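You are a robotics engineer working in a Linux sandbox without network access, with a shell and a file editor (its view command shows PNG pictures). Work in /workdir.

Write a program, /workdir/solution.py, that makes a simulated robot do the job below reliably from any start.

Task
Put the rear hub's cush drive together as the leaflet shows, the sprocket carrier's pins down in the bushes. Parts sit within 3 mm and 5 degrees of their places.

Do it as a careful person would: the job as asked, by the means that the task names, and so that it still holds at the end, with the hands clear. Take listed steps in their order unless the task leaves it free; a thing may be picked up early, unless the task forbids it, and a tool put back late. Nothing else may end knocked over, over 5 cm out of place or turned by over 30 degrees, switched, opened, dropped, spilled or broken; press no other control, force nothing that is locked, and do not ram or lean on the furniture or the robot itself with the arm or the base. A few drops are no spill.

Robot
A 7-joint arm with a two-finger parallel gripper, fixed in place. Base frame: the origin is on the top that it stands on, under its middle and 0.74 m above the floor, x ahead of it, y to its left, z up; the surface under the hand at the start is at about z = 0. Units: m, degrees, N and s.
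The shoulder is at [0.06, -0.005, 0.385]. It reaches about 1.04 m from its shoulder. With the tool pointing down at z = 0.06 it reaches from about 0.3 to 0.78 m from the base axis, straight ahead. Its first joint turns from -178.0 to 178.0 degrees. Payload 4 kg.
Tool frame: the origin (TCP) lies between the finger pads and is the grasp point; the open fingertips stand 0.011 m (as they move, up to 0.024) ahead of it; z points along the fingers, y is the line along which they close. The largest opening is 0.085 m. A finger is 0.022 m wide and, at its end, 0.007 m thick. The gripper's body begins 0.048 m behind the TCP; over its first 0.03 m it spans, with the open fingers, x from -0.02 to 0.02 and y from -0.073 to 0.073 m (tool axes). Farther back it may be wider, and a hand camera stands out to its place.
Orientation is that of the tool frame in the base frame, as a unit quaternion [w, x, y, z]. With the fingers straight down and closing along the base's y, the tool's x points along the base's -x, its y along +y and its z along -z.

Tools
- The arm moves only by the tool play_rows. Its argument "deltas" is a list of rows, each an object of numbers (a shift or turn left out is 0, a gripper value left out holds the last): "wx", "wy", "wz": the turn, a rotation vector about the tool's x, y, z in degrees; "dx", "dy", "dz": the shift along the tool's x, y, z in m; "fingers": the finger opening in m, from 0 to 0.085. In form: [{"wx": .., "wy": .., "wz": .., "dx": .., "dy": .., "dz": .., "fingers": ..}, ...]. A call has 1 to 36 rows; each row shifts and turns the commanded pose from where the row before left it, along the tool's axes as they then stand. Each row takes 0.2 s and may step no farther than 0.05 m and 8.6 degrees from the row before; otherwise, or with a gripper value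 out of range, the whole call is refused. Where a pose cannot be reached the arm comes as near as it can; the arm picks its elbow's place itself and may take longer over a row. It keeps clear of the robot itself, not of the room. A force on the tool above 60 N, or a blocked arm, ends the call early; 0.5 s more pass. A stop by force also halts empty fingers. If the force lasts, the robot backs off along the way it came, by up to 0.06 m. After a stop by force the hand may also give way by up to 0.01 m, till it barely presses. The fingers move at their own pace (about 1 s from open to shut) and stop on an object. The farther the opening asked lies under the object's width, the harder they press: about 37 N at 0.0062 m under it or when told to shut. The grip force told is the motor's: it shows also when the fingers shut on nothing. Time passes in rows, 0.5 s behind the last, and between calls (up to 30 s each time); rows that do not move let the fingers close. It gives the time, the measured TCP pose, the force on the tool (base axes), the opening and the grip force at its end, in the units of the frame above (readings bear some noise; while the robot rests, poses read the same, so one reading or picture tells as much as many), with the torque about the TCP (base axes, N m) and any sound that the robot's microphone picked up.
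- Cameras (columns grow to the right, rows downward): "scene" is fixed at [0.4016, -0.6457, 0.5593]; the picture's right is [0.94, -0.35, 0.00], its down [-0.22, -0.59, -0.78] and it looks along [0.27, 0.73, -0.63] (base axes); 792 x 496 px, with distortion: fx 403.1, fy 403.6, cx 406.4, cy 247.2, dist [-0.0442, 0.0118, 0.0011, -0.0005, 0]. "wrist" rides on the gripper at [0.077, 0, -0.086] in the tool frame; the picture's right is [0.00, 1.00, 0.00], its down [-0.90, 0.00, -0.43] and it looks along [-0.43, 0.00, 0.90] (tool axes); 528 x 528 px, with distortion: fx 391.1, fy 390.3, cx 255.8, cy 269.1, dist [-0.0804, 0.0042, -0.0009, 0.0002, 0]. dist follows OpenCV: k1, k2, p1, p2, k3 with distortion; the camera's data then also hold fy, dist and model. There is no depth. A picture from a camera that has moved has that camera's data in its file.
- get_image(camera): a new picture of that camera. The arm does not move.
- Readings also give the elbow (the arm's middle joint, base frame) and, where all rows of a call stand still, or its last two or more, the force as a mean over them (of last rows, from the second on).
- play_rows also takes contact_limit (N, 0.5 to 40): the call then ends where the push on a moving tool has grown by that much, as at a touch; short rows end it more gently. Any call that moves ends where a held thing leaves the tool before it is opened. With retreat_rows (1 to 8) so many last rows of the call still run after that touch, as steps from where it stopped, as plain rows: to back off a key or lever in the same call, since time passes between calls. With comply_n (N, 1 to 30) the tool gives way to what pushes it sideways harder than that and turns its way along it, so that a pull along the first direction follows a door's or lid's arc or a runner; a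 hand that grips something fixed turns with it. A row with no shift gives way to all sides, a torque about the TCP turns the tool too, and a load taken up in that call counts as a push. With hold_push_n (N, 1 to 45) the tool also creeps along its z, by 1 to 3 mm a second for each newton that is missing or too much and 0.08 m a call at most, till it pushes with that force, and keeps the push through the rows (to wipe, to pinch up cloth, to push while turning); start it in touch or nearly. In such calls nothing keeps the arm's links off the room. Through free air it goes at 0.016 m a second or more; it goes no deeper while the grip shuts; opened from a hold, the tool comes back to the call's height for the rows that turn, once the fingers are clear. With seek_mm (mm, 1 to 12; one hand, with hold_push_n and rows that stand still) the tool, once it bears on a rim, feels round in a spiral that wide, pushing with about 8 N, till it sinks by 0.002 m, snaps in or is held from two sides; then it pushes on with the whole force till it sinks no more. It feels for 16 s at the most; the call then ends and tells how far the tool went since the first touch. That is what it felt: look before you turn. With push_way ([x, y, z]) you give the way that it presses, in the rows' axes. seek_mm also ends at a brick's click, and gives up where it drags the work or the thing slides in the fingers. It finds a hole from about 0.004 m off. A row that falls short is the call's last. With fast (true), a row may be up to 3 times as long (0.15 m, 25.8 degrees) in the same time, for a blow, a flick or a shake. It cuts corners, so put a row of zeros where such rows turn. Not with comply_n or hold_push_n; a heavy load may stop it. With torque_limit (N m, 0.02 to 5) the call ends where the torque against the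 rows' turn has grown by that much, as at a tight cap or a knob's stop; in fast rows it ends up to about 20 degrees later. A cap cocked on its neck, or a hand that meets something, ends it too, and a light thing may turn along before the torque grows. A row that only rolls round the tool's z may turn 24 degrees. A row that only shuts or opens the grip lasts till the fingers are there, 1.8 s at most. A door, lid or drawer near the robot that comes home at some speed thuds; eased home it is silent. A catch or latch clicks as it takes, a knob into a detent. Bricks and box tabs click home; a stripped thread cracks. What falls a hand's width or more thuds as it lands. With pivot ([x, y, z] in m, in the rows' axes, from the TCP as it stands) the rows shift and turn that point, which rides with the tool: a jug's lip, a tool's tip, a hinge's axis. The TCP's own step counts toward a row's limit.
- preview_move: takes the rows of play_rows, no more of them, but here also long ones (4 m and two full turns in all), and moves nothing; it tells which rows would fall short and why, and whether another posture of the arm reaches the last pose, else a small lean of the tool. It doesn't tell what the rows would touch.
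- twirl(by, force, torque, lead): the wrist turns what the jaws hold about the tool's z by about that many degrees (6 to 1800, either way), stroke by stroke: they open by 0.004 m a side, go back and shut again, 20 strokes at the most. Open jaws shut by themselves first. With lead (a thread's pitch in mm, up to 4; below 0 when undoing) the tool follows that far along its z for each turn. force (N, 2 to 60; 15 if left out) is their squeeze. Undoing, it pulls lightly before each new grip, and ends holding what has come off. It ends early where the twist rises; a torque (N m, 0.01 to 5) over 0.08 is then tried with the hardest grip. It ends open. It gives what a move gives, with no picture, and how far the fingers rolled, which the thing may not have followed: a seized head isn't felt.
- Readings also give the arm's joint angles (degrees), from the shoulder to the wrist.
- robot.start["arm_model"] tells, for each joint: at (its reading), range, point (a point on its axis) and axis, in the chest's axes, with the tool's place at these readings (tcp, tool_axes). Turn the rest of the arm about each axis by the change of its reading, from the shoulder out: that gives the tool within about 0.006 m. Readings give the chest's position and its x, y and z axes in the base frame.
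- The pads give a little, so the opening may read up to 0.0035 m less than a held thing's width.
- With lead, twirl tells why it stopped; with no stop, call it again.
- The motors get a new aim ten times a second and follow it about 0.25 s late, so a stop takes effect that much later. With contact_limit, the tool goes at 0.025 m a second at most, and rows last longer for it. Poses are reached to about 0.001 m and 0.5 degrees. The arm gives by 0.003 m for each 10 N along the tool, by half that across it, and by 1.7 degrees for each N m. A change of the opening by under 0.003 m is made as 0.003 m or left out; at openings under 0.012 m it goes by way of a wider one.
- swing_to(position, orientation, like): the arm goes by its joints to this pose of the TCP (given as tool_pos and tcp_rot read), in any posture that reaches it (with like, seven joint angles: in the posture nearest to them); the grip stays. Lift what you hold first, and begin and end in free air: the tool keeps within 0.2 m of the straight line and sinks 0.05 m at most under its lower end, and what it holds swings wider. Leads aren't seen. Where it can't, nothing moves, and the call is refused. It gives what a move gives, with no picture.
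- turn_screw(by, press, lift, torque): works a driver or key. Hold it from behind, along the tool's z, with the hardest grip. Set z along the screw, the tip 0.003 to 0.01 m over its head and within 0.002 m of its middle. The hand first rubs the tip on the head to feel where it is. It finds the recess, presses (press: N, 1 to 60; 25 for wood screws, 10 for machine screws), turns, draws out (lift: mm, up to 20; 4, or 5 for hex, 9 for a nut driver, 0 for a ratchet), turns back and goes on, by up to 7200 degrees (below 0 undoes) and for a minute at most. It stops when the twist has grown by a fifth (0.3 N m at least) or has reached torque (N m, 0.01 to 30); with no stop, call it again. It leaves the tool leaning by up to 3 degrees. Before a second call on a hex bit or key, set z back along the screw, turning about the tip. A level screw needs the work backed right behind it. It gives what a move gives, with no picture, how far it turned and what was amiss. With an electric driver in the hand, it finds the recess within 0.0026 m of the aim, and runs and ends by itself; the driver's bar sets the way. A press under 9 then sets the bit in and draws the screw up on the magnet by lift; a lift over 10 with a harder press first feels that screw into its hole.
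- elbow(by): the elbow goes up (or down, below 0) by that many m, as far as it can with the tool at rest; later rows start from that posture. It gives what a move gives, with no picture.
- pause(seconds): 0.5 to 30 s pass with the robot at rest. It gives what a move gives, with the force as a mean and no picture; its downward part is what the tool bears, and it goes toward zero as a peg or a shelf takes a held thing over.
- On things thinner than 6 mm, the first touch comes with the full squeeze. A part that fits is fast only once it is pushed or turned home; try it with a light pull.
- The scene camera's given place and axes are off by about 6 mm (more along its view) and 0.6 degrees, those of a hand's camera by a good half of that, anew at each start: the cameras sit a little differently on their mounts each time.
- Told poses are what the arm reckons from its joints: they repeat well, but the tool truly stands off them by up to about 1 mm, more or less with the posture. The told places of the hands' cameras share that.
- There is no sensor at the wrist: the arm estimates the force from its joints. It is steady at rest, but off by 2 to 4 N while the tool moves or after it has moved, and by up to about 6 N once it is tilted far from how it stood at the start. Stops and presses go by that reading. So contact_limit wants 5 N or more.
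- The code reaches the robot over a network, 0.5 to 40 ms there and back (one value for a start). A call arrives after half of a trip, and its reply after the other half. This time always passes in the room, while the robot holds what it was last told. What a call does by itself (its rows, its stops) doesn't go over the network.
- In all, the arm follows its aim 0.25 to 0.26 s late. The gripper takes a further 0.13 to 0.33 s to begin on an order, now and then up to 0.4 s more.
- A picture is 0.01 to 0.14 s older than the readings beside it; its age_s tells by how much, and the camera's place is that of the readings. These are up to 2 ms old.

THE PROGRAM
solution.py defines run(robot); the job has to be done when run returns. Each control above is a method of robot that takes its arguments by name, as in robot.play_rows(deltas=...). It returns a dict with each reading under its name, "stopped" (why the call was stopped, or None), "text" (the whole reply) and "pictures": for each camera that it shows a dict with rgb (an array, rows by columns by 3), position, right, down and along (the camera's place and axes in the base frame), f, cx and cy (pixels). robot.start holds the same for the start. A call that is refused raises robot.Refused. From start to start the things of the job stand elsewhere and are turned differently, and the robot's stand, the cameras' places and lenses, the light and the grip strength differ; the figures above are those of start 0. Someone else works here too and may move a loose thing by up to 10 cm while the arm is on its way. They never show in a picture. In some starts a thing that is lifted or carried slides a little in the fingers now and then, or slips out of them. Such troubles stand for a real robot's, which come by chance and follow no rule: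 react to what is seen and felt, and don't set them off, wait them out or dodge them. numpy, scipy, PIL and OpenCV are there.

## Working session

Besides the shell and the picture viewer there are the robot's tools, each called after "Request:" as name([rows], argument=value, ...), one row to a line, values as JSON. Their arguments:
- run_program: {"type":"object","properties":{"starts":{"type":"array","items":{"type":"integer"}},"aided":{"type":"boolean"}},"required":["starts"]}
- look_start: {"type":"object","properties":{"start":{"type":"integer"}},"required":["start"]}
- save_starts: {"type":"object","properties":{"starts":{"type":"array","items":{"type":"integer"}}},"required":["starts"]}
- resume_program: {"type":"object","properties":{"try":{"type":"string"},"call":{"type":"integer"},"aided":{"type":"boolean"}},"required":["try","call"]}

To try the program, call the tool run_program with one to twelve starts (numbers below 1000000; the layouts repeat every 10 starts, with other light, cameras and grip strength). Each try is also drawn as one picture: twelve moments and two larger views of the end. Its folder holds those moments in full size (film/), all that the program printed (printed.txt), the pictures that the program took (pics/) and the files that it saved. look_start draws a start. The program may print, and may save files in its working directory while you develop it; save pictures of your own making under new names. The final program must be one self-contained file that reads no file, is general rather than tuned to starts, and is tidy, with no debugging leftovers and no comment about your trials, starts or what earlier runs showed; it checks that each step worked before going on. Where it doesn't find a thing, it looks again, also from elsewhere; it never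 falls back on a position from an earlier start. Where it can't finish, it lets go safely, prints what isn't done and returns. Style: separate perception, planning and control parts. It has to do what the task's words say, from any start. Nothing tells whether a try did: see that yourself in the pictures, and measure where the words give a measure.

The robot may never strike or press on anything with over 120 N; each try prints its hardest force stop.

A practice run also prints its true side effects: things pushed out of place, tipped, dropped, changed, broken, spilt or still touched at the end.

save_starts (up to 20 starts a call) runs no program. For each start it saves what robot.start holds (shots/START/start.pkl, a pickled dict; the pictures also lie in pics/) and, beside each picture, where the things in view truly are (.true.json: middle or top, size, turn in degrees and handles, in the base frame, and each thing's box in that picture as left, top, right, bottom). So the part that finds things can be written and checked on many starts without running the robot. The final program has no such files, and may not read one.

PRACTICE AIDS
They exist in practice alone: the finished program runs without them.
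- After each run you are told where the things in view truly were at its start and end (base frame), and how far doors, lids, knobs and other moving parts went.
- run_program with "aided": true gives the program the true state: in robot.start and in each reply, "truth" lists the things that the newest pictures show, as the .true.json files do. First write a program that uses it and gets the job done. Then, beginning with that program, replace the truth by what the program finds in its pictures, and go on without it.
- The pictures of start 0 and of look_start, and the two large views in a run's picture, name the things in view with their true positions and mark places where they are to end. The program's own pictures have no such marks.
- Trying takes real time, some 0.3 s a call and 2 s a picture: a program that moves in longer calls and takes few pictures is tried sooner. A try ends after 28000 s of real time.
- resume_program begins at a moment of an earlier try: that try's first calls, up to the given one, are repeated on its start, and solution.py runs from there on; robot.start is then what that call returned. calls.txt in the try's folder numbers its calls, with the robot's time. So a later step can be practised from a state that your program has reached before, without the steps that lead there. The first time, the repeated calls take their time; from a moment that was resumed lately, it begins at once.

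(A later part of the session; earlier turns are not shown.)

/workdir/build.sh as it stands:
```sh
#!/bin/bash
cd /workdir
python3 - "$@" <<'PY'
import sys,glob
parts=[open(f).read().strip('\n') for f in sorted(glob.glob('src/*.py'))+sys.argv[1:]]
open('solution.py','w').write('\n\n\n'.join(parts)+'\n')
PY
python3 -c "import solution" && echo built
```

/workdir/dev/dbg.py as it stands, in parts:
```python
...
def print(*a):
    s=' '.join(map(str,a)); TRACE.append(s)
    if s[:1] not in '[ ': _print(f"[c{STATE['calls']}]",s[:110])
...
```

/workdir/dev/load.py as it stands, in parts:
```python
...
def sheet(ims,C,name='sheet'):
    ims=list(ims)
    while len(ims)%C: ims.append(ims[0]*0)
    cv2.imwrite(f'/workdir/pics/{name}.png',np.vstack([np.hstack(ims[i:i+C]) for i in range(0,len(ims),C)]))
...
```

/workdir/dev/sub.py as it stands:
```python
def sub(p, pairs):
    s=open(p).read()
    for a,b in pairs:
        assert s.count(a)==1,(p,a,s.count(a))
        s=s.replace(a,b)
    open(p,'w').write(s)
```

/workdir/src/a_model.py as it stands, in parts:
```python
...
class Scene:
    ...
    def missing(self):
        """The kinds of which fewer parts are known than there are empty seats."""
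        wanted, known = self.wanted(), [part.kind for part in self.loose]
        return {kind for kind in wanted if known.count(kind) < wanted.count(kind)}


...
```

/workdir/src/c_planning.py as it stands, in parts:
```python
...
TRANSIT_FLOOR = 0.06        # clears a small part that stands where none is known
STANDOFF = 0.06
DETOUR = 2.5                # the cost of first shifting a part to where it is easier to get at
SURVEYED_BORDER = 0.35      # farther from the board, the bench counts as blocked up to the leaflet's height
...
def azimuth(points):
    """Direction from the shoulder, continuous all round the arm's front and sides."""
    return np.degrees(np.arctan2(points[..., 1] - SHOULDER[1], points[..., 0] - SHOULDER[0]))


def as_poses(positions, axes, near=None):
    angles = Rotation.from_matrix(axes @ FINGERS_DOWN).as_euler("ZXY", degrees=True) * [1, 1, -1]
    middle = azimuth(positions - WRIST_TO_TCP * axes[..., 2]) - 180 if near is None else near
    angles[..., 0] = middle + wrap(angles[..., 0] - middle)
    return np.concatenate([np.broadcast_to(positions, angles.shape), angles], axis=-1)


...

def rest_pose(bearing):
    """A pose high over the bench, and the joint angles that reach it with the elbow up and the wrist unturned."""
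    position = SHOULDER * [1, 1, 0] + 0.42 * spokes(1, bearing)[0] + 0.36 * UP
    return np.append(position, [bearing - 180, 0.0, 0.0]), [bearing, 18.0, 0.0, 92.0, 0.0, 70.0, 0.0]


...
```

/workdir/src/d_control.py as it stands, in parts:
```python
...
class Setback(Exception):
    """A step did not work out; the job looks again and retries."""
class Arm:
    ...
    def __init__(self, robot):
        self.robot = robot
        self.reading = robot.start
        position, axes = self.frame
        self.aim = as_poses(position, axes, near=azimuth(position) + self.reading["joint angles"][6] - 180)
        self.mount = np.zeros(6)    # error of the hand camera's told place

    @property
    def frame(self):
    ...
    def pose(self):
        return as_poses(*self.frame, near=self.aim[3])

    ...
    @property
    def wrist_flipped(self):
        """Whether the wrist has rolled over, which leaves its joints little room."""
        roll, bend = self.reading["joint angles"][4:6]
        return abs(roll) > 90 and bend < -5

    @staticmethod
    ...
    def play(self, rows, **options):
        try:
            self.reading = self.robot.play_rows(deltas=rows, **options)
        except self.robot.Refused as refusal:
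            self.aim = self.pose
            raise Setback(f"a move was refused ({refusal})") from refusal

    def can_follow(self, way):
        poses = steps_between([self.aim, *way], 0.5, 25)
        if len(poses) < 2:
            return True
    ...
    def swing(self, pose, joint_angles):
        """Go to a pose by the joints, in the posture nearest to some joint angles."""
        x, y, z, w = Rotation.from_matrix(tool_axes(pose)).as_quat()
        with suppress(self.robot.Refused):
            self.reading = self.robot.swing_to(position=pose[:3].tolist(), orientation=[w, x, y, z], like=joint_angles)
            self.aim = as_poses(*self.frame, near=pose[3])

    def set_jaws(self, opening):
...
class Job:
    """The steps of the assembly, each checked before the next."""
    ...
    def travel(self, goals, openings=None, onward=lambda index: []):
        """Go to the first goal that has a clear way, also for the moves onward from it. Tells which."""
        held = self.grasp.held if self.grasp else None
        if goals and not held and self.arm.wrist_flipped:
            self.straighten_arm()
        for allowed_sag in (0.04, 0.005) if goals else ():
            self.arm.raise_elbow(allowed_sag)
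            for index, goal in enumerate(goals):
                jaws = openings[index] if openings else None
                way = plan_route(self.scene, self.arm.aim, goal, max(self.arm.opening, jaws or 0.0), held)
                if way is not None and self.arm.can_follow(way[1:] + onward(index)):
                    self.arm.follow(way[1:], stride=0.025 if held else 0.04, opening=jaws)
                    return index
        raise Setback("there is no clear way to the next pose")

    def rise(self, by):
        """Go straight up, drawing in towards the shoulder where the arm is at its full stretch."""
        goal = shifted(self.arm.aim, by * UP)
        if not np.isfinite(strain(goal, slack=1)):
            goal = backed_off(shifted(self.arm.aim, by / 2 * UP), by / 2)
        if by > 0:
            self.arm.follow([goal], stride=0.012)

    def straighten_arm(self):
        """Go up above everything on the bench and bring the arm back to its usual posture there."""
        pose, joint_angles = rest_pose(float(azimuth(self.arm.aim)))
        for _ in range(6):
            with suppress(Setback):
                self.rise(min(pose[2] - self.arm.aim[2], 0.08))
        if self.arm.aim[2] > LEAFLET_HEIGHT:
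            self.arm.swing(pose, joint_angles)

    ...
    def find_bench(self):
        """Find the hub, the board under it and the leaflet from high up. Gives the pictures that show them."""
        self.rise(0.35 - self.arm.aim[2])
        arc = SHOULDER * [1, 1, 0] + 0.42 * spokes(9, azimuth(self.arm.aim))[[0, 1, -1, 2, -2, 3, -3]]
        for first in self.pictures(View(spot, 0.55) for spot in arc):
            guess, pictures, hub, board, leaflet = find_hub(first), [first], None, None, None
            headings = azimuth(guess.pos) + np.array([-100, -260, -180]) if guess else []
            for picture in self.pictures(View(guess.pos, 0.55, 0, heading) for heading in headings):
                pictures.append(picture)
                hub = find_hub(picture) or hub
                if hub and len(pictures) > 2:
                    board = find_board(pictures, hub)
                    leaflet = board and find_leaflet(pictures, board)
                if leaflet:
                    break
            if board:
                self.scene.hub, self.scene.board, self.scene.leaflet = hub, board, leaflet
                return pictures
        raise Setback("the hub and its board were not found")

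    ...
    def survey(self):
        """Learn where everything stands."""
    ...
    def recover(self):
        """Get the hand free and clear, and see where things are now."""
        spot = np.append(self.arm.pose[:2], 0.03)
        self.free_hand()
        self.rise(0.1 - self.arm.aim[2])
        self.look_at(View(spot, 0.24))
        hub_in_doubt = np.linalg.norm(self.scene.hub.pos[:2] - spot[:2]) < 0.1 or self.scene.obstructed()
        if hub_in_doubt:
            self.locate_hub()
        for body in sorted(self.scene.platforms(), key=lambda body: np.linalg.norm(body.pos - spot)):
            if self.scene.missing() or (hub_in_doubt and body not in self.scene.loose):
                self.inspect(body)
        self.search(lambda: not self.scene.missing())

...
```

```bash
cd /workdir; ls runs/026_start652/pics; python3 - <<'E'
import cv2,numpy as np,glob
rows=[]
for k in (0,1):
    rows.append(np.hstack([cv2.resize(cv2.rotate(cv2.imread(sorted(glob.glob(f'runs/026_start{s}/pics/*wrist.png'))[-2+k]),cv2.ROTATE_90_CLOCKWISE),(400,400)) for s in (652,15,23,12)]))
cv2.imwrite('pics/sheet.png',np.vstack(rows))
E
```

```text
000_scene.json
000_scene.png
000_wrist.json
000_wrist.png
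004_wrist.json
004_wrist.png
006_wrist.json
006_wrist.png
```

View /workdir/pics/sheet.png

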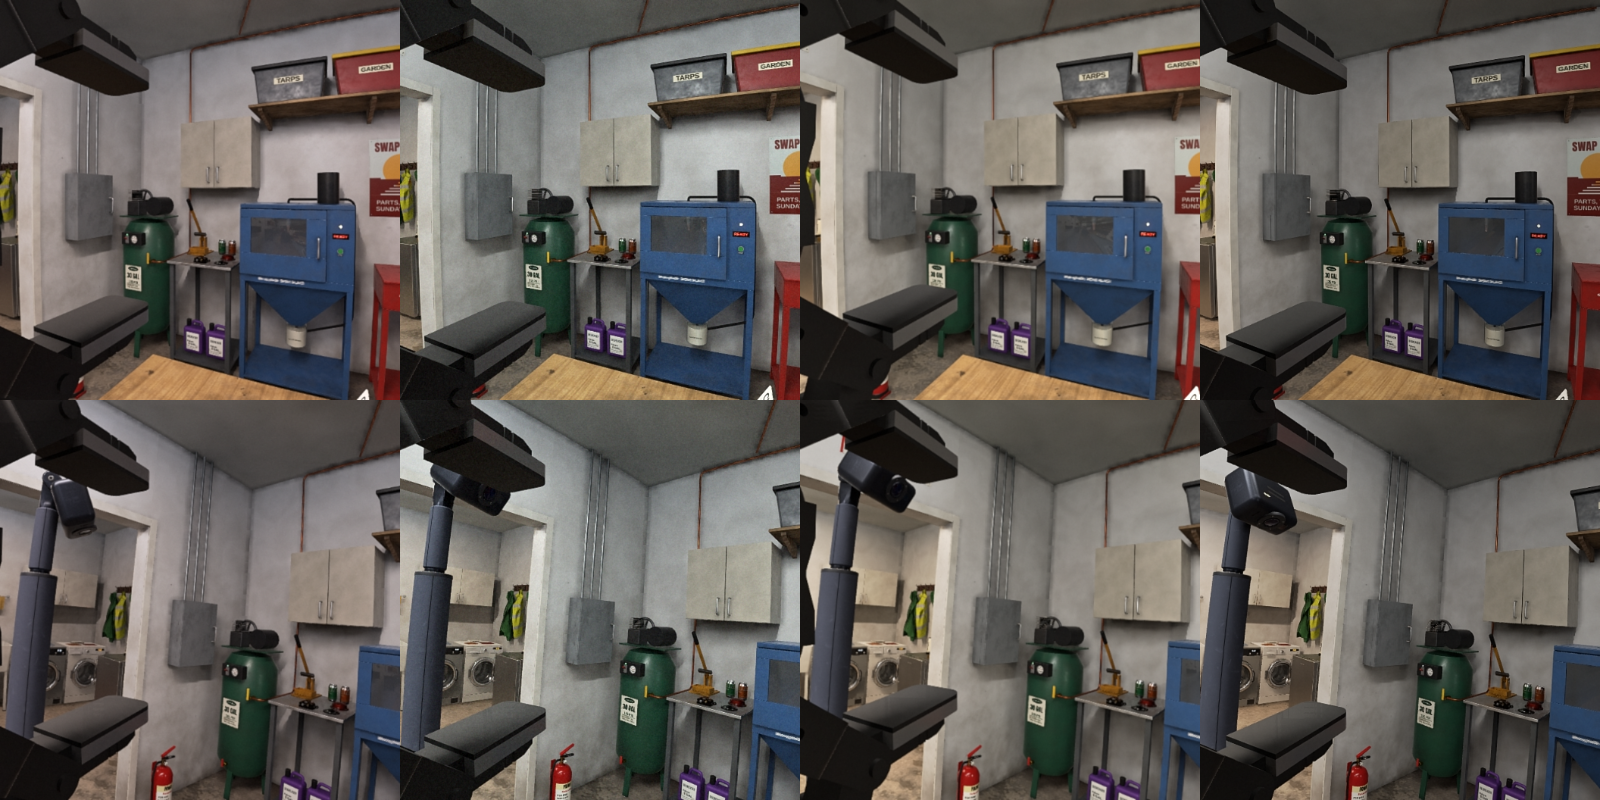

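```bash
cd /workdir; python3 - <<'E'
exec(open('dev/sub.py').read())
sub('src/c_planning.py',[
('''def rest_pose(bearing):
    """A pose high over the bench, and the joint angles that reach it with the elbow up and the wrist unturned."""
''','''def rest_pose(start):
    """A nearby pose high over the bench, and the joint angles that reach it with the elbow up and the wrist unturned.

    It lies towards the front, which keeps the elbow away from the mast on the robot's stand.
    """
    bearing = float(np.clip(azimuth(start), -60, 60))
'''),
('''STANDOFF = 0.06
''','''SWING_FLOOR = 0.25          # lower down, the hand moves only along planned ways
STANDOFF = 0.06
'''),
])
sub('src/d_control.py',[
('''        self.mount = np.zeros(6)    # error of the hand camera's told place
''','''        self.mount = np.zeros(6)    # error of the hand camera's told place
        self.stalls = 0             # moves in a row that have stopped short
'''),
('''    def wrist_flipped(self):
        """Whether the wrist has rolled over, which leaves its joints little room."""
        roll, bend = self.reading["joint angles"][4:6]
        return abs(roll) > 90 and bend < -5
''','''    def cramped(self):
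        """Whether the arm keeps stopping short, or its wrist has rolled over so that its joints have little room."""
        roll, bend = self.reading["joint angles"][4:6]
        return self.stalls >= 2 or (abs(roll) > 90 and bend < -5)
'''),
('''                self.aim = self.pose
                raise Setback(f"the arm stopped short ({self.reading['stopped'] or 'out of reach'})")
            self.aim += 0.3 * miss
''','''                self.aim = self.pose
                self.stalls += 1
                raise Setback(f"the arm stopped short ({self.reading['stopped'] or 'out of reach'})")
            self.aim += 0.3 * miss
        self.stalls = 0
'''),
('''            self.aim = as_poses(*self.frame, near=pose[3])
''','''            self.aim, self.stalls = as_poses(*self.frame, near=pose[3]), 0
'''),
('self.arm.wrist_flipped','self.arm.cramped'),
('''        if by > 0:
''','''        if by > 0.003:
'''),
('''rest_pose(float(azimuth(self.arm.aim)))''','''rest_pose(self.arm.aim)'''),
('''        if self.arm.aim[2] > LEAFLET_HEIGHT:
''','''        if self.arm.aim[2] > SWING_FLOOR:
'''),
('''        self.rise(0.35 - self.arm.aim[2])
''','''        self.straighten_arm()
'''),
('''        self.rise(0.1 - self.arm.aim[2])
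''','''        with suppress(Setback):
            self.rise(0.1 - self.arm.aim[2])
'''),
])
E
cat dev/dbg.py | head -70
cat > dev/survey_only.py <<'E'
# ---------------- survey only (development only) ----------------
def _assemble(self):
    print('start',self.arm.reading['tool_pos'],self.arm.reading['joint angles'])
    try: self.survey()
    except Setback as s: print('SETBACK',s)
    print('found',len(self.scene.loose),'missing',self.scene.missing(),'t',self.arm.reading['t'])
Job.assemble=_assemble
E
./build.sh dev/dbg.py dev/survey_only.py
```

```text
# ---------------- debug wrapper (development only) ----------------
import pickle, time, traceback
LOG=[]; STATE={}; TRACE=[]; _print=print
def print(*a):
    s=' '.join(map(str,a)); TRACE.append(s)
    if s[:1] not in '[ ': _print(f"[c{STATE['calls']}]",s[:110])
KINDS={k.name:k for k in (TUBE,BUSH,SPACER,CARRIER,HUB)}
def body_of(t):
    k=KINDS[t['name']]; c=np.array(t['centre'],float)
    if k in (HUB,CARRIER): return Body(k,c,turn('z',t['yaw']+90))
    if 45<t['tilt']<135: return Body(k,c,frame_along(turn('z',t['yaw'])@[0,1.,0]))
    return Body(k,c,np.eye(3))
def fmt(v):
    if isinstance(v,Body): return f"{v.kind.name.split()[-1]}{np.round(v.pos*1e3,1).tolist()}t{v.tilt:.1f}"
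    if isinstance(v,np.ndarray): return str(np.round(v,3).tolist())
    if callable(v): return ''
    return str(v)
def traced(cls,name):
    f=getattr(cls,name)
    def g(self,*a,**k):
        STATE['tag']=name; STATE.setdefault('stack',[]).append(name)
        print(f"[{self.arm.reading['t']:.0f}s c{STATE['calls']}]{' '*len(STATE['stack'])}{name}",*[fmt(v) for v in a])
        try: return f(self,*a,**k)
        finally: STATE['stack'].pop()
    setattr(cls,name,g)
for n in ('find_bench','calibrate_camera','pick','set_down','insert','confirm','recover','withdraw','inspect','straighten_arm','locate_hub'): traced(Job,n)
_observe=Job.observe
def observe(self,picture,*a):
    _observe(self,picture,*a)
    msg=''
    if STATE['truth']:
        T=[body_of(t) for t in STATE['truth'] if t['name'] in KINDS]
        same=lambda c,b:c.kind is b.kind and np.linalg.norm(c.pos-b.pos)<.007 and abs(c.axis@b.axis)>.9
        msg='FALSE '+str([fmt(c) for c in self.scene.loose if not any(same(c,b) for b in T)])
    print('      observe',len(self.scene.loose),sorted(self.scene.filled),[k.name[:5] for k in self.scene.missing()],msg if len(msg)>9 else '')
Job.observe=observe
_ufp=update_fallen_parts
def update_fallen_parts(pictures,scene,under):
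    t0=time.process_time(); _ufp(pictures,scene,under)
    print('      fallen',len(pictures),[fmt(p)+f'm{p.mark:.2f}' for p in scene.loose if not rests_flat(p)],sorted(scene.filled),round(time.process_time()-t0,1))
class Spy:
    def __init__(s,robot): s.r=robot; s.start=robot.start; s.Refused=robot.Refused; s.last=robot.start; STATE['calls']=0; STATE['truth']=robot.start.get('truth'); STATE['stack']=[]
    def __getattr__(s,name):
        def f(**k):
            o=getattr(s.r,name)(**k); STATE['calls']+=1
            if name=='get_image':
                STATE['truth']=o.get('truth'); job=STATE['job']; p=dict(o['pictures'][k['camera']])
                p['rgb']=cv2.imencode('.png',p['rgb'])[1]
                B=lambda b:(b.kind.name,b.pos.copy(),b.rot.copy())
                LOG.append(dict(call=STATE['calls'],tag='/'.join(STATE['stack']),pic=p,pos=s.last['tool_pos'],quat=s.last['tcp_rot'],width=s.last['width'],t=s.last['t'],truth=o.get('truth'),
                    mount=job.arm.mount.copy(),held=B(job.grasp.held) if job.grasp else None,filled=set(job.scene.filled),loose=[B(b) for b in job.scene.loose],
                    hub=job.scene.hub and B(job.scene.hub),board=job.scene.board and (job.scene.board.xy,job.scene.board.yaw),leaflet=job.scene.leaflet and (job.scene.leaflet.xy,job.scene.leaflet.yaw)))
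            elif name=='preview_move':
                if 'fall short' in o['text']: print('      preview:',o['text'][:130])
            else:
                s.last=o
                if o['stopped'] or 'contact_limit' in k or 'hold_push_n' in k or name in ('elbow','swing_to'):
                    print('      ',name,'tcp',o['tool_pos'],'F',o['wrist_force'],'w',o['width'],'E',o['elbow'][2],'J',np.round(o['joint angles']).astype(int).tolist(),(o['stopped'] or '')[:60 if 'contact_limit' in k else 200])
                if any(w in o['text'] for w in ('thud','click','sound','heard')): print('      SOUND',o['text'][-150:])
            return o
        return f
_Job_init=Job.__init__
def _init(self,robot): _Job_init(self,robot); STATE['job']=self
Job.__init__=_init
_run=run
def run(robot):
    t0=time.time()
    try: _run(Spy(robot))
built
```

Request:
run_program(starts=[652,15,28,23,9,10,1008,0,5,1003,13,7], aided=true)

```text
start 652: the program ran to its end; ended at 86 s after 34 calls; force stops 0; side effects: none; picture: runs/027_start652/film.png
truly, at the start (base frame, m): brass distance tube middle [0.382, 0.534, 0.031], turned 87.0 degrees; cush bush middle [0.057, 0.529, 0.015], turned 93.0 degrees; cush bush middle [0.066, 0.696, 0.015], turned -89.0 degrees; cush bush middle [0.419, 0.704, 0.015], turned 87.0 degrees; cush bush middle [0.192, 0.59, 0.027], turned 101.0 degrees; cush bush middle [0.263, 0.651, 0.027], turned 27.0 degrees; sprocket carrier middle [0.24, 0.23, 0.037], turned -90.0 degrees; black axle spacer middle [0.366, 0.285, 0.03], turned -126.0 degrees; rear wheel hub middle [0.205, 0.43, 0.028], turned -90.0 degrees; rear hub board middle [0.24, 0.43, 0.006], turned -90.0 degrees
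truly, at the end (base frame, m): brass distance tube middle [0.382, 0.534, 0.031], turned 87.0 degrees; cush bush middle [0.057, 0.529, 0.015], turned 93.0 degrees; cush bush middle [0.066, 0.696, 0.015], turned -89.0 degrees; cush bush middle [0.419, 0.704, 0.015], turned 87.0 degrees; cush bush middle [0.192, 0.59, 0.027], turned 101.0 degrees; cush bush middle [0.263, 0.651, 0.027], turned 27.0 degrees; sprocket carrier middle [0.24, 0.23, 0.037], turned -90.0 degrees; black axle spacer middle [0.366, 0.285, 0.03], turned -126.0 degrees; rear wheel hub middle [0.205, 0.43, 0.028], turned -90.0 degrees; rear hub board middle [0.24, 0.43, 0.006], turned -90.0 degrees; cush drive leaflet middle [0.513, 0.42, 0.133], turned -90.0 degrees
[c0] start [0.0171, 0.4601, 0.3098] [90.4, 26.0, -7.0, 91.6, 3.5, 62.6, 81.7]
[c34] found 8 missing set() t 86.4
[c34] Not done. Still to fit: brass distance tube, cush bush, cush bush, cush bush, cush bush, cush bush, sprocket c
[c34] real 267 cpu 46 pictures 10

start 15: the program ran to its end; ended at 84 s after 33 calls; force stops 0; side effects: none; picture: runs/027_start15/film.png
truly, at the start (base frame, m): brass distance tube middle [0.371, 0.343, 0.031], turned -37.0 degrees; cush bush middle [0.242, 0.575, 0.027], turned 162.0 degrees; cush bush middle [0.145, 0.566, 0.027], turned 149.0 degrees; cush bush middle [0.235, 0.702, 0.027], turned 93.0 degrees; cush bush middle [0.306, 0.759, 0.015], turned -177.0 degrees; cush bush middle [0.292, 0.647, 0.027], turned 66.0 degrees; sprocket carrier middle [0.24, 0.23, 0.037], turned -90.0 degrees; black axle spacer middle [0.38, 0.617, 0.03], turned -45.0 degrees; rear wheel hub middle [0.205, 0.43, 0.028], turned -90.0 degrees; rear hub board middle [0.24, 0.43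, 0.006], turned -90.0 degrees
truly, at the end (base frame, m): brass distance tube middle [0.371, 0.343, 0.031], turned -37.0 degrees; cush bush middle [0.242, 0.575, 0.027], turned 162.0 degrees; cush bush middle [0.145, 0.566, 0.027], turned 149.0 degrees; cush bush middle [0.235, 0.702, 0.027], turned 93.0 degrees; cush bush middle [0.306, 0.759, 0.015], turned -177.0 degrees; cush bush middle [0.292, 0.647, 0.027], turned 66.0 degrees; sprocket carrier middle [0.24, 0.23, 0.037], turned -90.0 degrees; black axle spacer middle [0.38, 0.617, 0.03], turned -45.0 degrees; rear wheel hub middle [0.205, 0.43, 0.028], turned -90.0 degrees; rear hub board middle [0.24, 0.43, 0.006], turned -90.0 degrees; cush drive leaflet middle [0.517, 0.43, 0.133], turned -90.0 degrees
[c0] start [-0.0326, 0.4583, 0.3492] [97.9, 24.5, -5.0, 86.0, 2.2, 69.6, 76.7]
[c33] found 8 missing set() t 84.3
[c33] Not done. Still to fit: brass distance tube, cush bush, cush bush, cush bush, cush bush, cush bush, sprocket c
[c33] real 252 cpu 46 pictures 10

start 28: the program ran to its end; ended at 77 s after 38 calls; force stops 0; side effects: none; picture: runs/027_start28/film.png
truly, at the start (base frame, m): brass distance tube middle [0.354, 0.614, 0.013], turned 90.0 degrees; cush bush middle [0.019, 0.692, 0.015], turned 88.0 degrees; cush bush middle [0.182, 0.567, 0.027], turned -55.0 degrees; cush bush middle [0.121, 0.71, 0.027], turned -111.0 degrees; cush bush middle [0.114, 0.601, 0.027], turned -25.0 degrees; cush bush middle [0.265, 0.64, 0.027], turned -90.0 degrees; sprocket carrier middle [0.242, 0.151, 0.036], turned 106.0 degrees; black axle spacer middle [0.354, 0.335, 0.015], turned 89.0 degrees; rear wheel hub middle [0.155, 0.43, 0.028], turned -90.0 degrees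; rear hub board middle [0.19, 0.43, 0.006], turned -90.0 degrees
truly, at the end (base frame, m): brass distance tube middle [0.354, 0.614, 0.013], turned 90.0 degrees; cush bush middle [0.019, 0.692, 0.015], turned 88.0 degrees; cush bush middle [0.182, 0.567, 0.027], turned -55.0 degrees; cush bush middle [0.121, 0.71, 0.027], turned -111.0 degrees; cush bush middle [0.114, 0.601, 0.027], turned -25.0 degrees; cush bush middle [0.265, 0.64, 0.027], turned -90.0 degrees; sprocket carrier middle [0.242, 0.151, 0.036], turned 106.0 degrees; black axle spacer middle [0.354, 0.335, 0.015], turned 89.0 degrees; rear wheel hub middle [0.155, 0.43, 0.028], turned -90.0 degrees; rear hub board middle [0.19, 0.43, 0.006], turned -90.0 degrees; cush drive leaflet middle [0.472, 0.43, 0.133], turned -90.0 degrees
[c0] start [-0.1147, 0.4111, 0.2643] [96.1, 29.7, -24.6, 98.2, 14.6, 55.2, 53.7]
[c38] found 8 missing set() t 77.1
[c38] Not done. Still to fit: brass distance tube, cush bush, cush bush, cush bush, cush bush, cush bush, sprocket c
[c38] real 236 cpu 41 pictures 10

start 23: the program ran to its end; ended at 66 s after 26 calls; force stops 0; side effects: none; picture: runs/027_start23/film.png
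truly, at the start (base frame, m): brass distance tube middle [0.454, 0.377, 0.013], turned 90.0 degrees; cush bush middle [0.308, 0.753, 0.015], turned -179.0 degrees; cush bush middle [0.191, 0.604, 0.027], turned -117.0 degrees; cush bush middle [0.377, 0.692, 0.027], turned 123.0 degrees; cush bush middle [0.123, 0.55, 0.015], turned 90.0 degrees; cush bush middle [0.365, 0.64, 0.027], turned -90.0 degrees; sprocket carrier middle [0.377, 0.191, 0.037], turned 177.0 degrees; black axle spacer middle [0.382, 0.373, 0.03], turned 25.0 degrees; rear wheel hub middle [0.255, 0.43, 0.028], turned -90.0 degrees
truly, at the end (base frame, m): brass distance tube middle [0.454, 0.377, 0.013], turned 90.0 degrees; cush bush middle [0.308, 0.753, 0.015], turned -179.0 degrees; cush bush middle [0.191, 0.604, 0.027], turned -117.0 degrees; cush bush middle [0.377, 0.692, 0.027], turned 123.0 degrees; cush bush middle [0.123, 0.55, 0.015], turned 90.0 degrees; cush bush middle [0.365, 0.64, 0.027], turned -90.0 degrees; sprocket carrier middle [0.377, 0.191, 0.037], turned 177.0 degrees; black axle spacer middle [0.382, 0.373, 0.03], turned 25.0 degrees; rear wheel hub middle [0.255, 0.43, 0.028], turned -90.0 degrees; rear hub board middle [0.29, 0.43, 0.006], turned -90.0 degrees; cush drive leaflet middle [0.571, 0.43, 0.133], turned -90.0 degrees
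[c0] start [-0.0197, 0.4594, 0.3633] [96.1, 23.7, -5.4, 84.6, 2.3, 71.8, 78.3]
[c26] found 8 missing set() t 65.9
[c26] Not done. Still to fit: brass distance tube, cush bush, cush bush, cush bush, cush bush, cush bush, sprocket c
[c26] real 226 cpu 38 pictures 8

start 9: the program ran to its end; ended at 80 s after 33 calls; force stops 0; side effects: none; picture: runs/027_start9/film.png
truly, at the start (base frame, m): brass distance tube middle [0.422, 0.539, 0.031], turned 18.0 degrees; cush bush middle [0.244, 0.807, 0.015], turned -4.0 degrees; cush bush middle [0.167, 0.609, 0.027], turned 119.0 degrees; cush bush middle [0.319, 0.765, 0.027], turned 177.0 degrees; cush bush middle [0.151, 0.723, 0.027], turned -162.0 degrees; cush bush middle [0.314, 0.69, 0.027], turned -103.0 degrees; sprocket carrier middle [0.29, 0.28, 0.037], turned -90.0 degrees; black axle spacer middle [0.454, 0.307, 0.015], turned 89.0 degrees
truly, at the end (base frame, m): brass distance tube middle [0.422, 0.539, 0.031], turned 18.0 degrees; cush bush middle [0.244, 0.807, 0.015], turned -4.0 degrees; cush bush middle [0.167, 0.609, 0.027], turned 119.0 degrees; cush bush middle [0.319, 0.765, 0.027], turned 177.0 degrees; cush bush middle [0.151, 0.723, 0.027], turned -162.0 degrees; cush bush middle [0.314, 0.69, 0.027], turned -103.0 degrees; sprocket carrier middle [0.29, 0.28, 0.037], turned -90.0 degrees; black axle spacer middle [0.454, 0.307, 0.015], turned 89.0 degrees; rear wheel hub middle [0.255, 0.48, 0.028], turned -90.0 degrees; rear hub board middle [0.29, 0.48, 0.006], turned -90.0 degrees; cush drive leaflet middle [0.571, 0.48, 0.133], turned -90.0 degrees
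[c0] start [-0.1244, 0.4542, 0.3247] [97.6, 30.5, -23.1, 83.6, 12.4, 68.3, 57.6]
[c33] found 8 missing set() t 80.2
[c33] Not done. Still to fit: brass distance tube, cush bush, cush bush, cush bush, cush bush, cush bush, sprocket c
[c33] real 248 cpu 43 pictures 10

start 10: the program ran to its end; ended at 65 s after 25 calls; force stops 0; side effects: none; picture: runs/027_start10/film.png
truly, at the start (base frame, m): brass distance tube middle [0.349, 0.428, 0.031], turned -15.0 degrees; cush bush middle [0.292, 0.606, 0.027], turned -106.0 degrees; cush bush middle [0.12, 0.656, 0.027], turned 82.0 degrees; cush bush middle [0.238, 0.651, 0.027], turned 81.0 degrees; cush bush middle [0.148, 0.516, 0.027], turned 44.0 degrees; cush bush middle [0.354, 0.597, 0.027], turned -15.0 degrees; sprocket carrier middle [0.287, 0.148, 0.037], turned -171.0 degrees; black axle spacer middle [0.336, 0.476, 0.03], turned -90.0 degrees; rear wheel hub middle [0.205, 0.38, 0.028], turned -90.0 degrees
truly, at the end (base frame, m): brass distance tube middle [0.349, 0.428, 0.031], turned -15.0 degrees; cush bush middle [0.292, 0.606, 0.027], turned -106.0 degrees; cush bush middle [0.12, 0.656, 0.027], turned 82.0 degrees; cush bush middle [0.238, 0.651, 0.027], turned 81.0 degrees; cush bush middle [0.148, 0.516, 0.027], turned 44.0 degrees; cush bush middle [0.354, 0.597, 0.027], turned -15.0 degrees; sprocket carrier middle [0.287, 0.148, 0.037], turned -171.0 degrees; black axle spacer middle [0.336, 0.476, 0.03], turned -90.0 degrees; rear wheel hub middle [0.205, 0.38, 0.028], turned -90.0 degrees; rear hub board middle [0.24, 0.38, 0.006], turned -90.0 degrees; cush drive leaflet middle [0.513, 0.372, 0.133], turned -91.0 degrees
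[c0] start [-0.1281, 0.4009, 0.2875] [92.1, 29.2, -33.9, 96.7, 18.3, 59.7, 48.1]
[c24] found 8 missing set() t 35.0
[c25] Not done. Still to fit: brass distance tube, cush bush, cush bush, cush bush, cush bush, cush bush, sprocket c
[c25] real 200 cpu 29 pictures 7

start 1008: the program ran to its end; ended at 84 s after 33 calls; force stops 0; side effects: none; picture: runs/027_start1008/film.png
truly, at the start (base frame, m): brass distance tube middle [0.354, 0.614, 0.013], turned 90.0 degrees; cush bush middle [0.019, 0.692, 0.015], turned 88.0 degrees; cush bush middle [0.182, 0.567, 0.027], turned -55.0 degrees; cush bush middle [0.121, 0.71, 0.027], turned -111.0 degrees; cush bush middle [0.114, 0.601, 0.027], turned -25.0 degrees; cush bush middle [0.265, 0.64, 0.027], turned -90.0 degrees; sprocket carrier middle [0.242, 0.151, 0.036], turned 106.0 degrees; black axle spacer middle [0.354, 0.335, 0.015], turned 89.0 degrees; rear wheel hub middle [0.155, 0.43, 0.028], turned -90.0 degrees; rear hub board middle [0.19, 0.43, 0.006], turned -90.0 degrees
truly, at the end (base frame, m): brass distance tube middle [0.354, 0.614, 0.013], turned 90.0 degrees; cush bush middle [0.019, 0.692, 0.015], turned 88.0 degrees; cush bush middle [0.182, 0.567, 0.027], turned -55.0 degrees; cush bush middle [0.121, 0.71, 0.027], turned -111.0 degrees; cush bush middle [0.114, 0.601, 0.027], turned -25.0 degrees; cush bush middle [0.265, 0.64, 0.027], turned -90.0 degrees; sprocket carrier middle [0.242, 0.151, 0.036], turned 106.0 degrees; black axle spacer middle [0.354, 0.335, 0.015], turned 89.0 degrees; rear wheel hub middle [0.155, 0.43, 0.028], turned -90.0 degrees; rear hub board middle [0.19, 0.43, 0.006], turned -90.0 degrees; cush drive leaflet middle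 [0.472, 0.43, 0.133], turned -90.0 degrees
[c0] start [-0.1172, 0.5034, 0.2783] [102.2, 37.2, -12.3, 78.9, 8.1, 64.7, 64.3]
[c33] found 8 missing set() t 84.4
[c33] Not done. Still to fit: brass distance tube, cush bush, cush bush, cush bush, cush bush, cush bush, sprocket c
[c33] real 254 cpu 44 pictures 10

start 0: the program ran to its end; ended at 88 s after 34 calls; force stops 0; side effects: none; picture: runs/027_start0/film.png
truly, at the start (base frame, m): brass distance tube middle [0.349, 0.428, 0.031], turned -15.0 degrees; cush bush middle [0.292, 0.606, 0.027], turned -107.0 degrees; cush bush middle [0.12, 0.656, 0.027], turned 82.0 degrees; cush bush middle [0.238, 0.651, 0.027], turned 81.0 degrees; cush bush middle [0.148, 0.516, 0.027], turned 43.0 degrees; cush bush middle [0.354, 0.597, 0.027], turned -16.0 degrees; sprocket carrier middle [0.287, 0.148, 0.037], turned -171.0 degrees; black axle spacer middle [0.336, 0.476, 0.03], turned -90.0 degrees; cush drive leaflet middle [0.513, 0.372, 0.133], turned -91.0 degrees; rear hub board middle [0.24, 0.38, 0.006], turned -90.0 degrees; rear wheel hub middle [0.205, 0.38, 0.028], turned -90.0 degrees
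truly, at the end (base frame, m): brass distance tube middle [0.349, 0.428, 0.031], turned -15.0 degrees; cush bush middle [0.292, 0.606, 0.027], turned -107.0 degrees; cush bush middle [0.12, 0.656, 0.027], turned 82.0 degrees; cush bush middle [0.238, 0.651, 0.027], turned 81.0 degrees; cush bush middle [0.148, 0.516, 0.027], turned 43.0 degrees; cush bush middle [0.354, 0.597, 0.027], turned -16.0 degrees; sprocket carrier middle [0.287, 0.148, 0.037], turned -171.0 degrees; black axle spacer middle [0.336, 0.476, 0.03], turned -90.0 degrees; rear wheel hub middle [0.205, 0.38, 0.028], turned -90.0 degrees; rear hub board middle [0.24, 0.38, 0.006], turned -90.0 degrees; cush drive leaflet middle [0.513, 0.372, 0.133], turned -91.0 degrees
[c0] start [0.5145, 0.1756, 0.2715] [-2.7, 37.3, -39.2, 89.0, 25.5, 62.9, 137.5]
[c34] found 8 missing set() t 87.9
[c34] Not done. Still to fit: brass distance tube, cush bush, cush bush, cush bush, cush bush, cush bush, sprocket c
[c34] real 255 cpu 42 pictures 10

start 5: the program ran to its end; ended at 87 s after 33 calls; force stops 0; side effects: none; picture: runs/027_start5/film.png
truly, at the start (base frame, m): brass distance tube middle [0.371, 0.343, 0.031], turned -37.0 degrees; cush bush middle [0.242, 0.575, 0.027], turned 162.0 degrees; cush bush middle [0.145, 0.566, 0.027], turned 149.0 degrees; cush bush middle [0.235, 0.702, 0.027], turned 93.0 degrees; cush bush middle [0.306, 0.759, 0.015], turned -177.0 degrees; cush bush middle [0.292, 0.647, 0.027], turned 66.0 degrees; sprocket carrier middle [0.24, 0.23, 0.037], turned -90.0 degrees; black axle spacer middle [0.38, 0.617, 0.03], turned -45.0 degrees; cush drive leaflet middle [0.517, 0.43, 0.133], turned -90.0 degrees; orange t-shirt middle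 [0.303, -0.102, 0.035], its own corners (two of the hem, then the upper outer ends) [[0.298, -0.183, 0.002], [0.28, -0.107, 0.001], [0.401, -0.086, 0.001], [0.23, -0.163, 0.003]], the middle of its top edge [0.356, -0.01, 0.002], 17% lying open
truly, at the end (base frame, m): brass distance tube middle [0.371, 0.343, 0.031], turned -37.0 degrees; cush bush middle [0.242, 0.575, 0.027], turned 162.0 degrees; cush bush middle [0.145, 0.566, 0.027], turned 149.0 degrees; cush bush middle [0.235, 0.702, 0.027], turned 93.0 degrees; cush bush middle [0.306, 0.759, 0.015], turned -177.0 degrees; cush bush middle [0.292, 0.647, 0.027], turned 66.0 degrees; sprocket carrier middle [0.24, 0.23, 0.037], turned -90.0 degrees; black axle spacer middle [0.38, 0.617, 0.03], turned -45.0 degrees; rear wheel hub middle [0.205, 0.43, 0.028], turned -90.0 degrees; rear hub board middle [0.24, 0.43, 0.006], turned -90.0 degrees; cush drive leaflet middle [0.517, 0.43, 0.133], turned -90.0 degrees
[c0] start [0.5177, 0.165, 0.3243] [-8.0, 35.9, -47.4, 83.9, 27.1, 72.0, 137.6]
[c33] found 8 missing set() t 86.6
[c33] Not done. Still to fit: brass distance tube, cush bush, cush bush, cush bush, cush bush, cush bush, sprocket c
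[c33] real 264 cpu 45 pictures 10

start 1003: the program ran to its end; ended at 76 s after 28 calls; force stops 0; side effects: none; picture: runs/027_start1003/film.png
truly, at the start (base frame, m): brass distance tube middle [0.454, 0.377, 0.013], turned 90.0 degrees; cush bush middle [0.308, 0.753, 0.015], turned -179.0 degrees; cush bush middle [0.191, 0.604, 0.027], turned -117.0 degrees; cush bush middle [0.377, 0.692, 0.027], turned 123.0 degrees; cush bush middle [0.123, 0.55, 0.015], turned 90.0 degrees; cush bush middle [0.365, 0.64, 0.027], turned -90.0 degrees; sprocket carrier middle [0.377, 0.191, 0.037], turned 177.0 degrees; black axle spacer middle [0.382, 0.373, 0.03], turned 25.0 degrees; cush drive leaflet middle [0.571, 0.43, 0.133], turned -90.0 degrees; rear hub board middle [0.29, 0.43, 0.006], turned -90.0 degrees; rear wheel hub middle [0.255, 0.43, 0.028], turned -90.0 degrees; orange t-shirt middle [0.353, -0.102, 0.035], its own corners (two of the hem, then the upper outer ends) [[0.348, -0.183, 0.002], [0.33, -0.107, 0.001], [0.451, -0.086, 0.001], [0.28, -0.163, 0.003]], the middle of its top edge [0.406, -0.01, 0.002], 17% lying open
truly, at the end (base frame, m): brass distance tube middle [0.454, 0.377, 0.013], turned 90.0 degrees; cush bush middle [0.308, 0.753, 0.015], turned -179.0 degrees; cush bush middle [0.191, 0.604, 0.027], turned -117.0 degrees; cush bush middle [0.377, 0.692, 0.027], turned 123.0 degrees; cush bush middle [0.123, 0.55, 0.015], turned 90.0 degrees; cush bush middle [0.365, 0.64, 0.027], turned -90.0 degrees; sprocket carrier middle [0.377, 0.191, 0.037], turned 177.0 degrees; black axle spacer middle [0.382, 0.373, 0.03], turned 25.0 degrees; rear wheel hub middle [0.255, 0.43, 0.028], turned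 -90.0 degrees; rear hub board middle [0.29, 0.43, 0.006], turned -90.0 degrees; cush drive leaflet middle [0.571, 0.43, 0.133], turned -90.0 degrees
[c0] start [0.5113, 0.2447, 0.2658] [11.5, 38.3, -28.8, 83.9, 19.6, 62.9, 136.0]
[c28] found 8 missing set() t 75.9
[c28] Not done. Still to fit: brass distance tube, cush bush, cush bush, cush bush, cush bush, cush bush, sprocket c
[c28] real 230 cpu 38 pictures 8

start 13: the program ran to its end; ended at 69 s after 27 calls; force stops 0; side effects: none; picture: runs/027_start13/film.png
truly, at the start (base frame, m): brass distance tube middle [0.454, 0.377, 0.013], turned 90.0 degrees; cush bush middle [0.308, 0.753, 0.015], turned -179.0 degrees; cush bush middle [0.191, 0.604, 0.027], turned -117.0 degrees; cush bush middle [0.377, 0.692, 0.027], turned 123.0 degrees; cush bush middle [0.123, 0.55, 0.015], turned 90.0 degrees; cush bush middle [0.365, 0.64, 0.027], turned -90.0 degrees; sprocket carrier middle [0.377, 0.191, 0.037], turned 177.0 degrees; black axle spacer middle [0.382, 0.373, 0.03], turned 25.0 degrees; rear wheel hub middle [0.255, 0.43, 0.028], turned -90.0 degrees; rear hub board middle [0.29, 0.43, 0.006], turned -90.0 degrees; cush drive leaflet middle [0.571, 0.43, 0.133], turned -90.0 degrees
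truly, at the end (base frame, m): brass distance tube middle [0.454, 0.377, 0.013], turned 90.0 degrees; cush bush middle [0.308, 0.753, 0.015], turned -179.0 degrees; cush bush middle [0.191, 0.604, 0.027], turned -117.0 degrees; cush bush middle [0.377, 0.692, 0.027], turned 123.0 degrees; cush bush middle [0.123, 0.55, 0.015], turned 90.0 degrees; cush bush middle [0.365, 0.64, 0.027], turned -90.0 degrees; sprocket carrier middle [0.377, 0.191, 0.037], turned 177.0 degrees; black axle spacer middle [0.382, 0.373, 0.03], turned 25.0 degrees; rear wheel hub middle [0.255, 0.43, 0.028], turned -90.0 degrees; rear hub board middle [0.29, 0.43, 0.006], turned -90.0 degrees; cush drive leaflet middle [0.571, 0.43, 0.133], turned -90.0 degrees
[c0] start [0.2312, 0.3697, 0.3471] [60.6, 17.1, -5.8, 97.6, 1.9, 65.6, 113.2]
[c27] found 8 missing set() t 69.4
[c27] Not done. Still to fit: brass distance tube, cush bush, cush bush, cush bush, cush bush, cush bush, sprocket c
[c27] real 232 cpu 37 pictures 8

start 7: the program ran to its end; ended at 87 s after 34 calls; force stops 0; side effects: none; picture: runs/027_start7/film.png
truly, at the start (base frame, m): brass distance tube middle [0.311, 0.344, 0.031], turned 32.0 degrees; cush bush middle [0.189, 0.709, 0.027], turned 78.0 degrees; cush bush middle [0.088, 0.695, 0.027], turned 150.0 degrees; cush bush middle [0.158, 0.602, 0.027], turned -178.0 degrees; cush bush middle [0.254, 0.809, 0.015], turned -3.0 degrees; cush bush middle [0.265, 0.69, 0.027], turned -90.0 degrees; sprocket carrier middle [0.19, 0.28, 0.037], turned -90.0 degrees; black axle spacer middle [0.316, 0.452, 0.03], turned -80.0 degrees; cush drive leaflet middle [0.459, 0.507, 0.133], turned -91.0 degrees; rear hub board middle [0.19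, 0.48, 0.006], turned -90.0 degrees; rear wheel hub middle [0.155, 0.48, 0.028], turned -90.0 degrees
truly, at the end (base frame, m): brass distance tube middle [0.311, 0.344, 0.031], turned 32.0 degrees; cush bush middle [0.189, 0.709, 0.027], turned 78.0 degrees; cush bush middle [0.088, 0.695, 0.027], turned 150.0 degrees; cush bush middle [0.158, 0.602, 0.027], turned -178.0 degrees; cush bush middle [0.254, 0.809, 0.015], turned -3.0 degrees; cush bush middle [0.265, 0.69, 0.027], turned -90.0 degrees; sprocket carrier middle [0.19, 0.28, 0.037], turned -90.0 degrees; black axle spacer middle [0.316, 0.452, 0.03], turned -80.0 degrees; cush drive leaflet middle [0.459, 0.507, 0.133], turned -91.0 degrees; rear wheel hub middle [0.155, 0.48, 0.028], turned -90.0 degrees; rear hub board middle [0.19, 0.48, 0.006], turned -90.0 degrees
[c0] start [0.3123, 0.4445, 0.2672] [55.3, 34.9, -8.1, 84.9, 5.3, 60.6, 115.4]
[c34] found 8 missing set() t 86.9
[c34] Not done. Still to fit: brass distance tube, cush bush, cush bush, cush bush, cush bush, cush bush, sprocket c
[c34] real 250 cpu 42 pictures 10
```

```bash
cd /workdir; cp -r src backup/src_027; sed -i 's/^DROP_CHANCE=.*/DROP_CHANCE=[.6,.5,.2,.5,.2,.5,.7,.7]/' dev/inject.py; ./build.sh dev/dbg.py dev/inject.py
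```

```text
built
```

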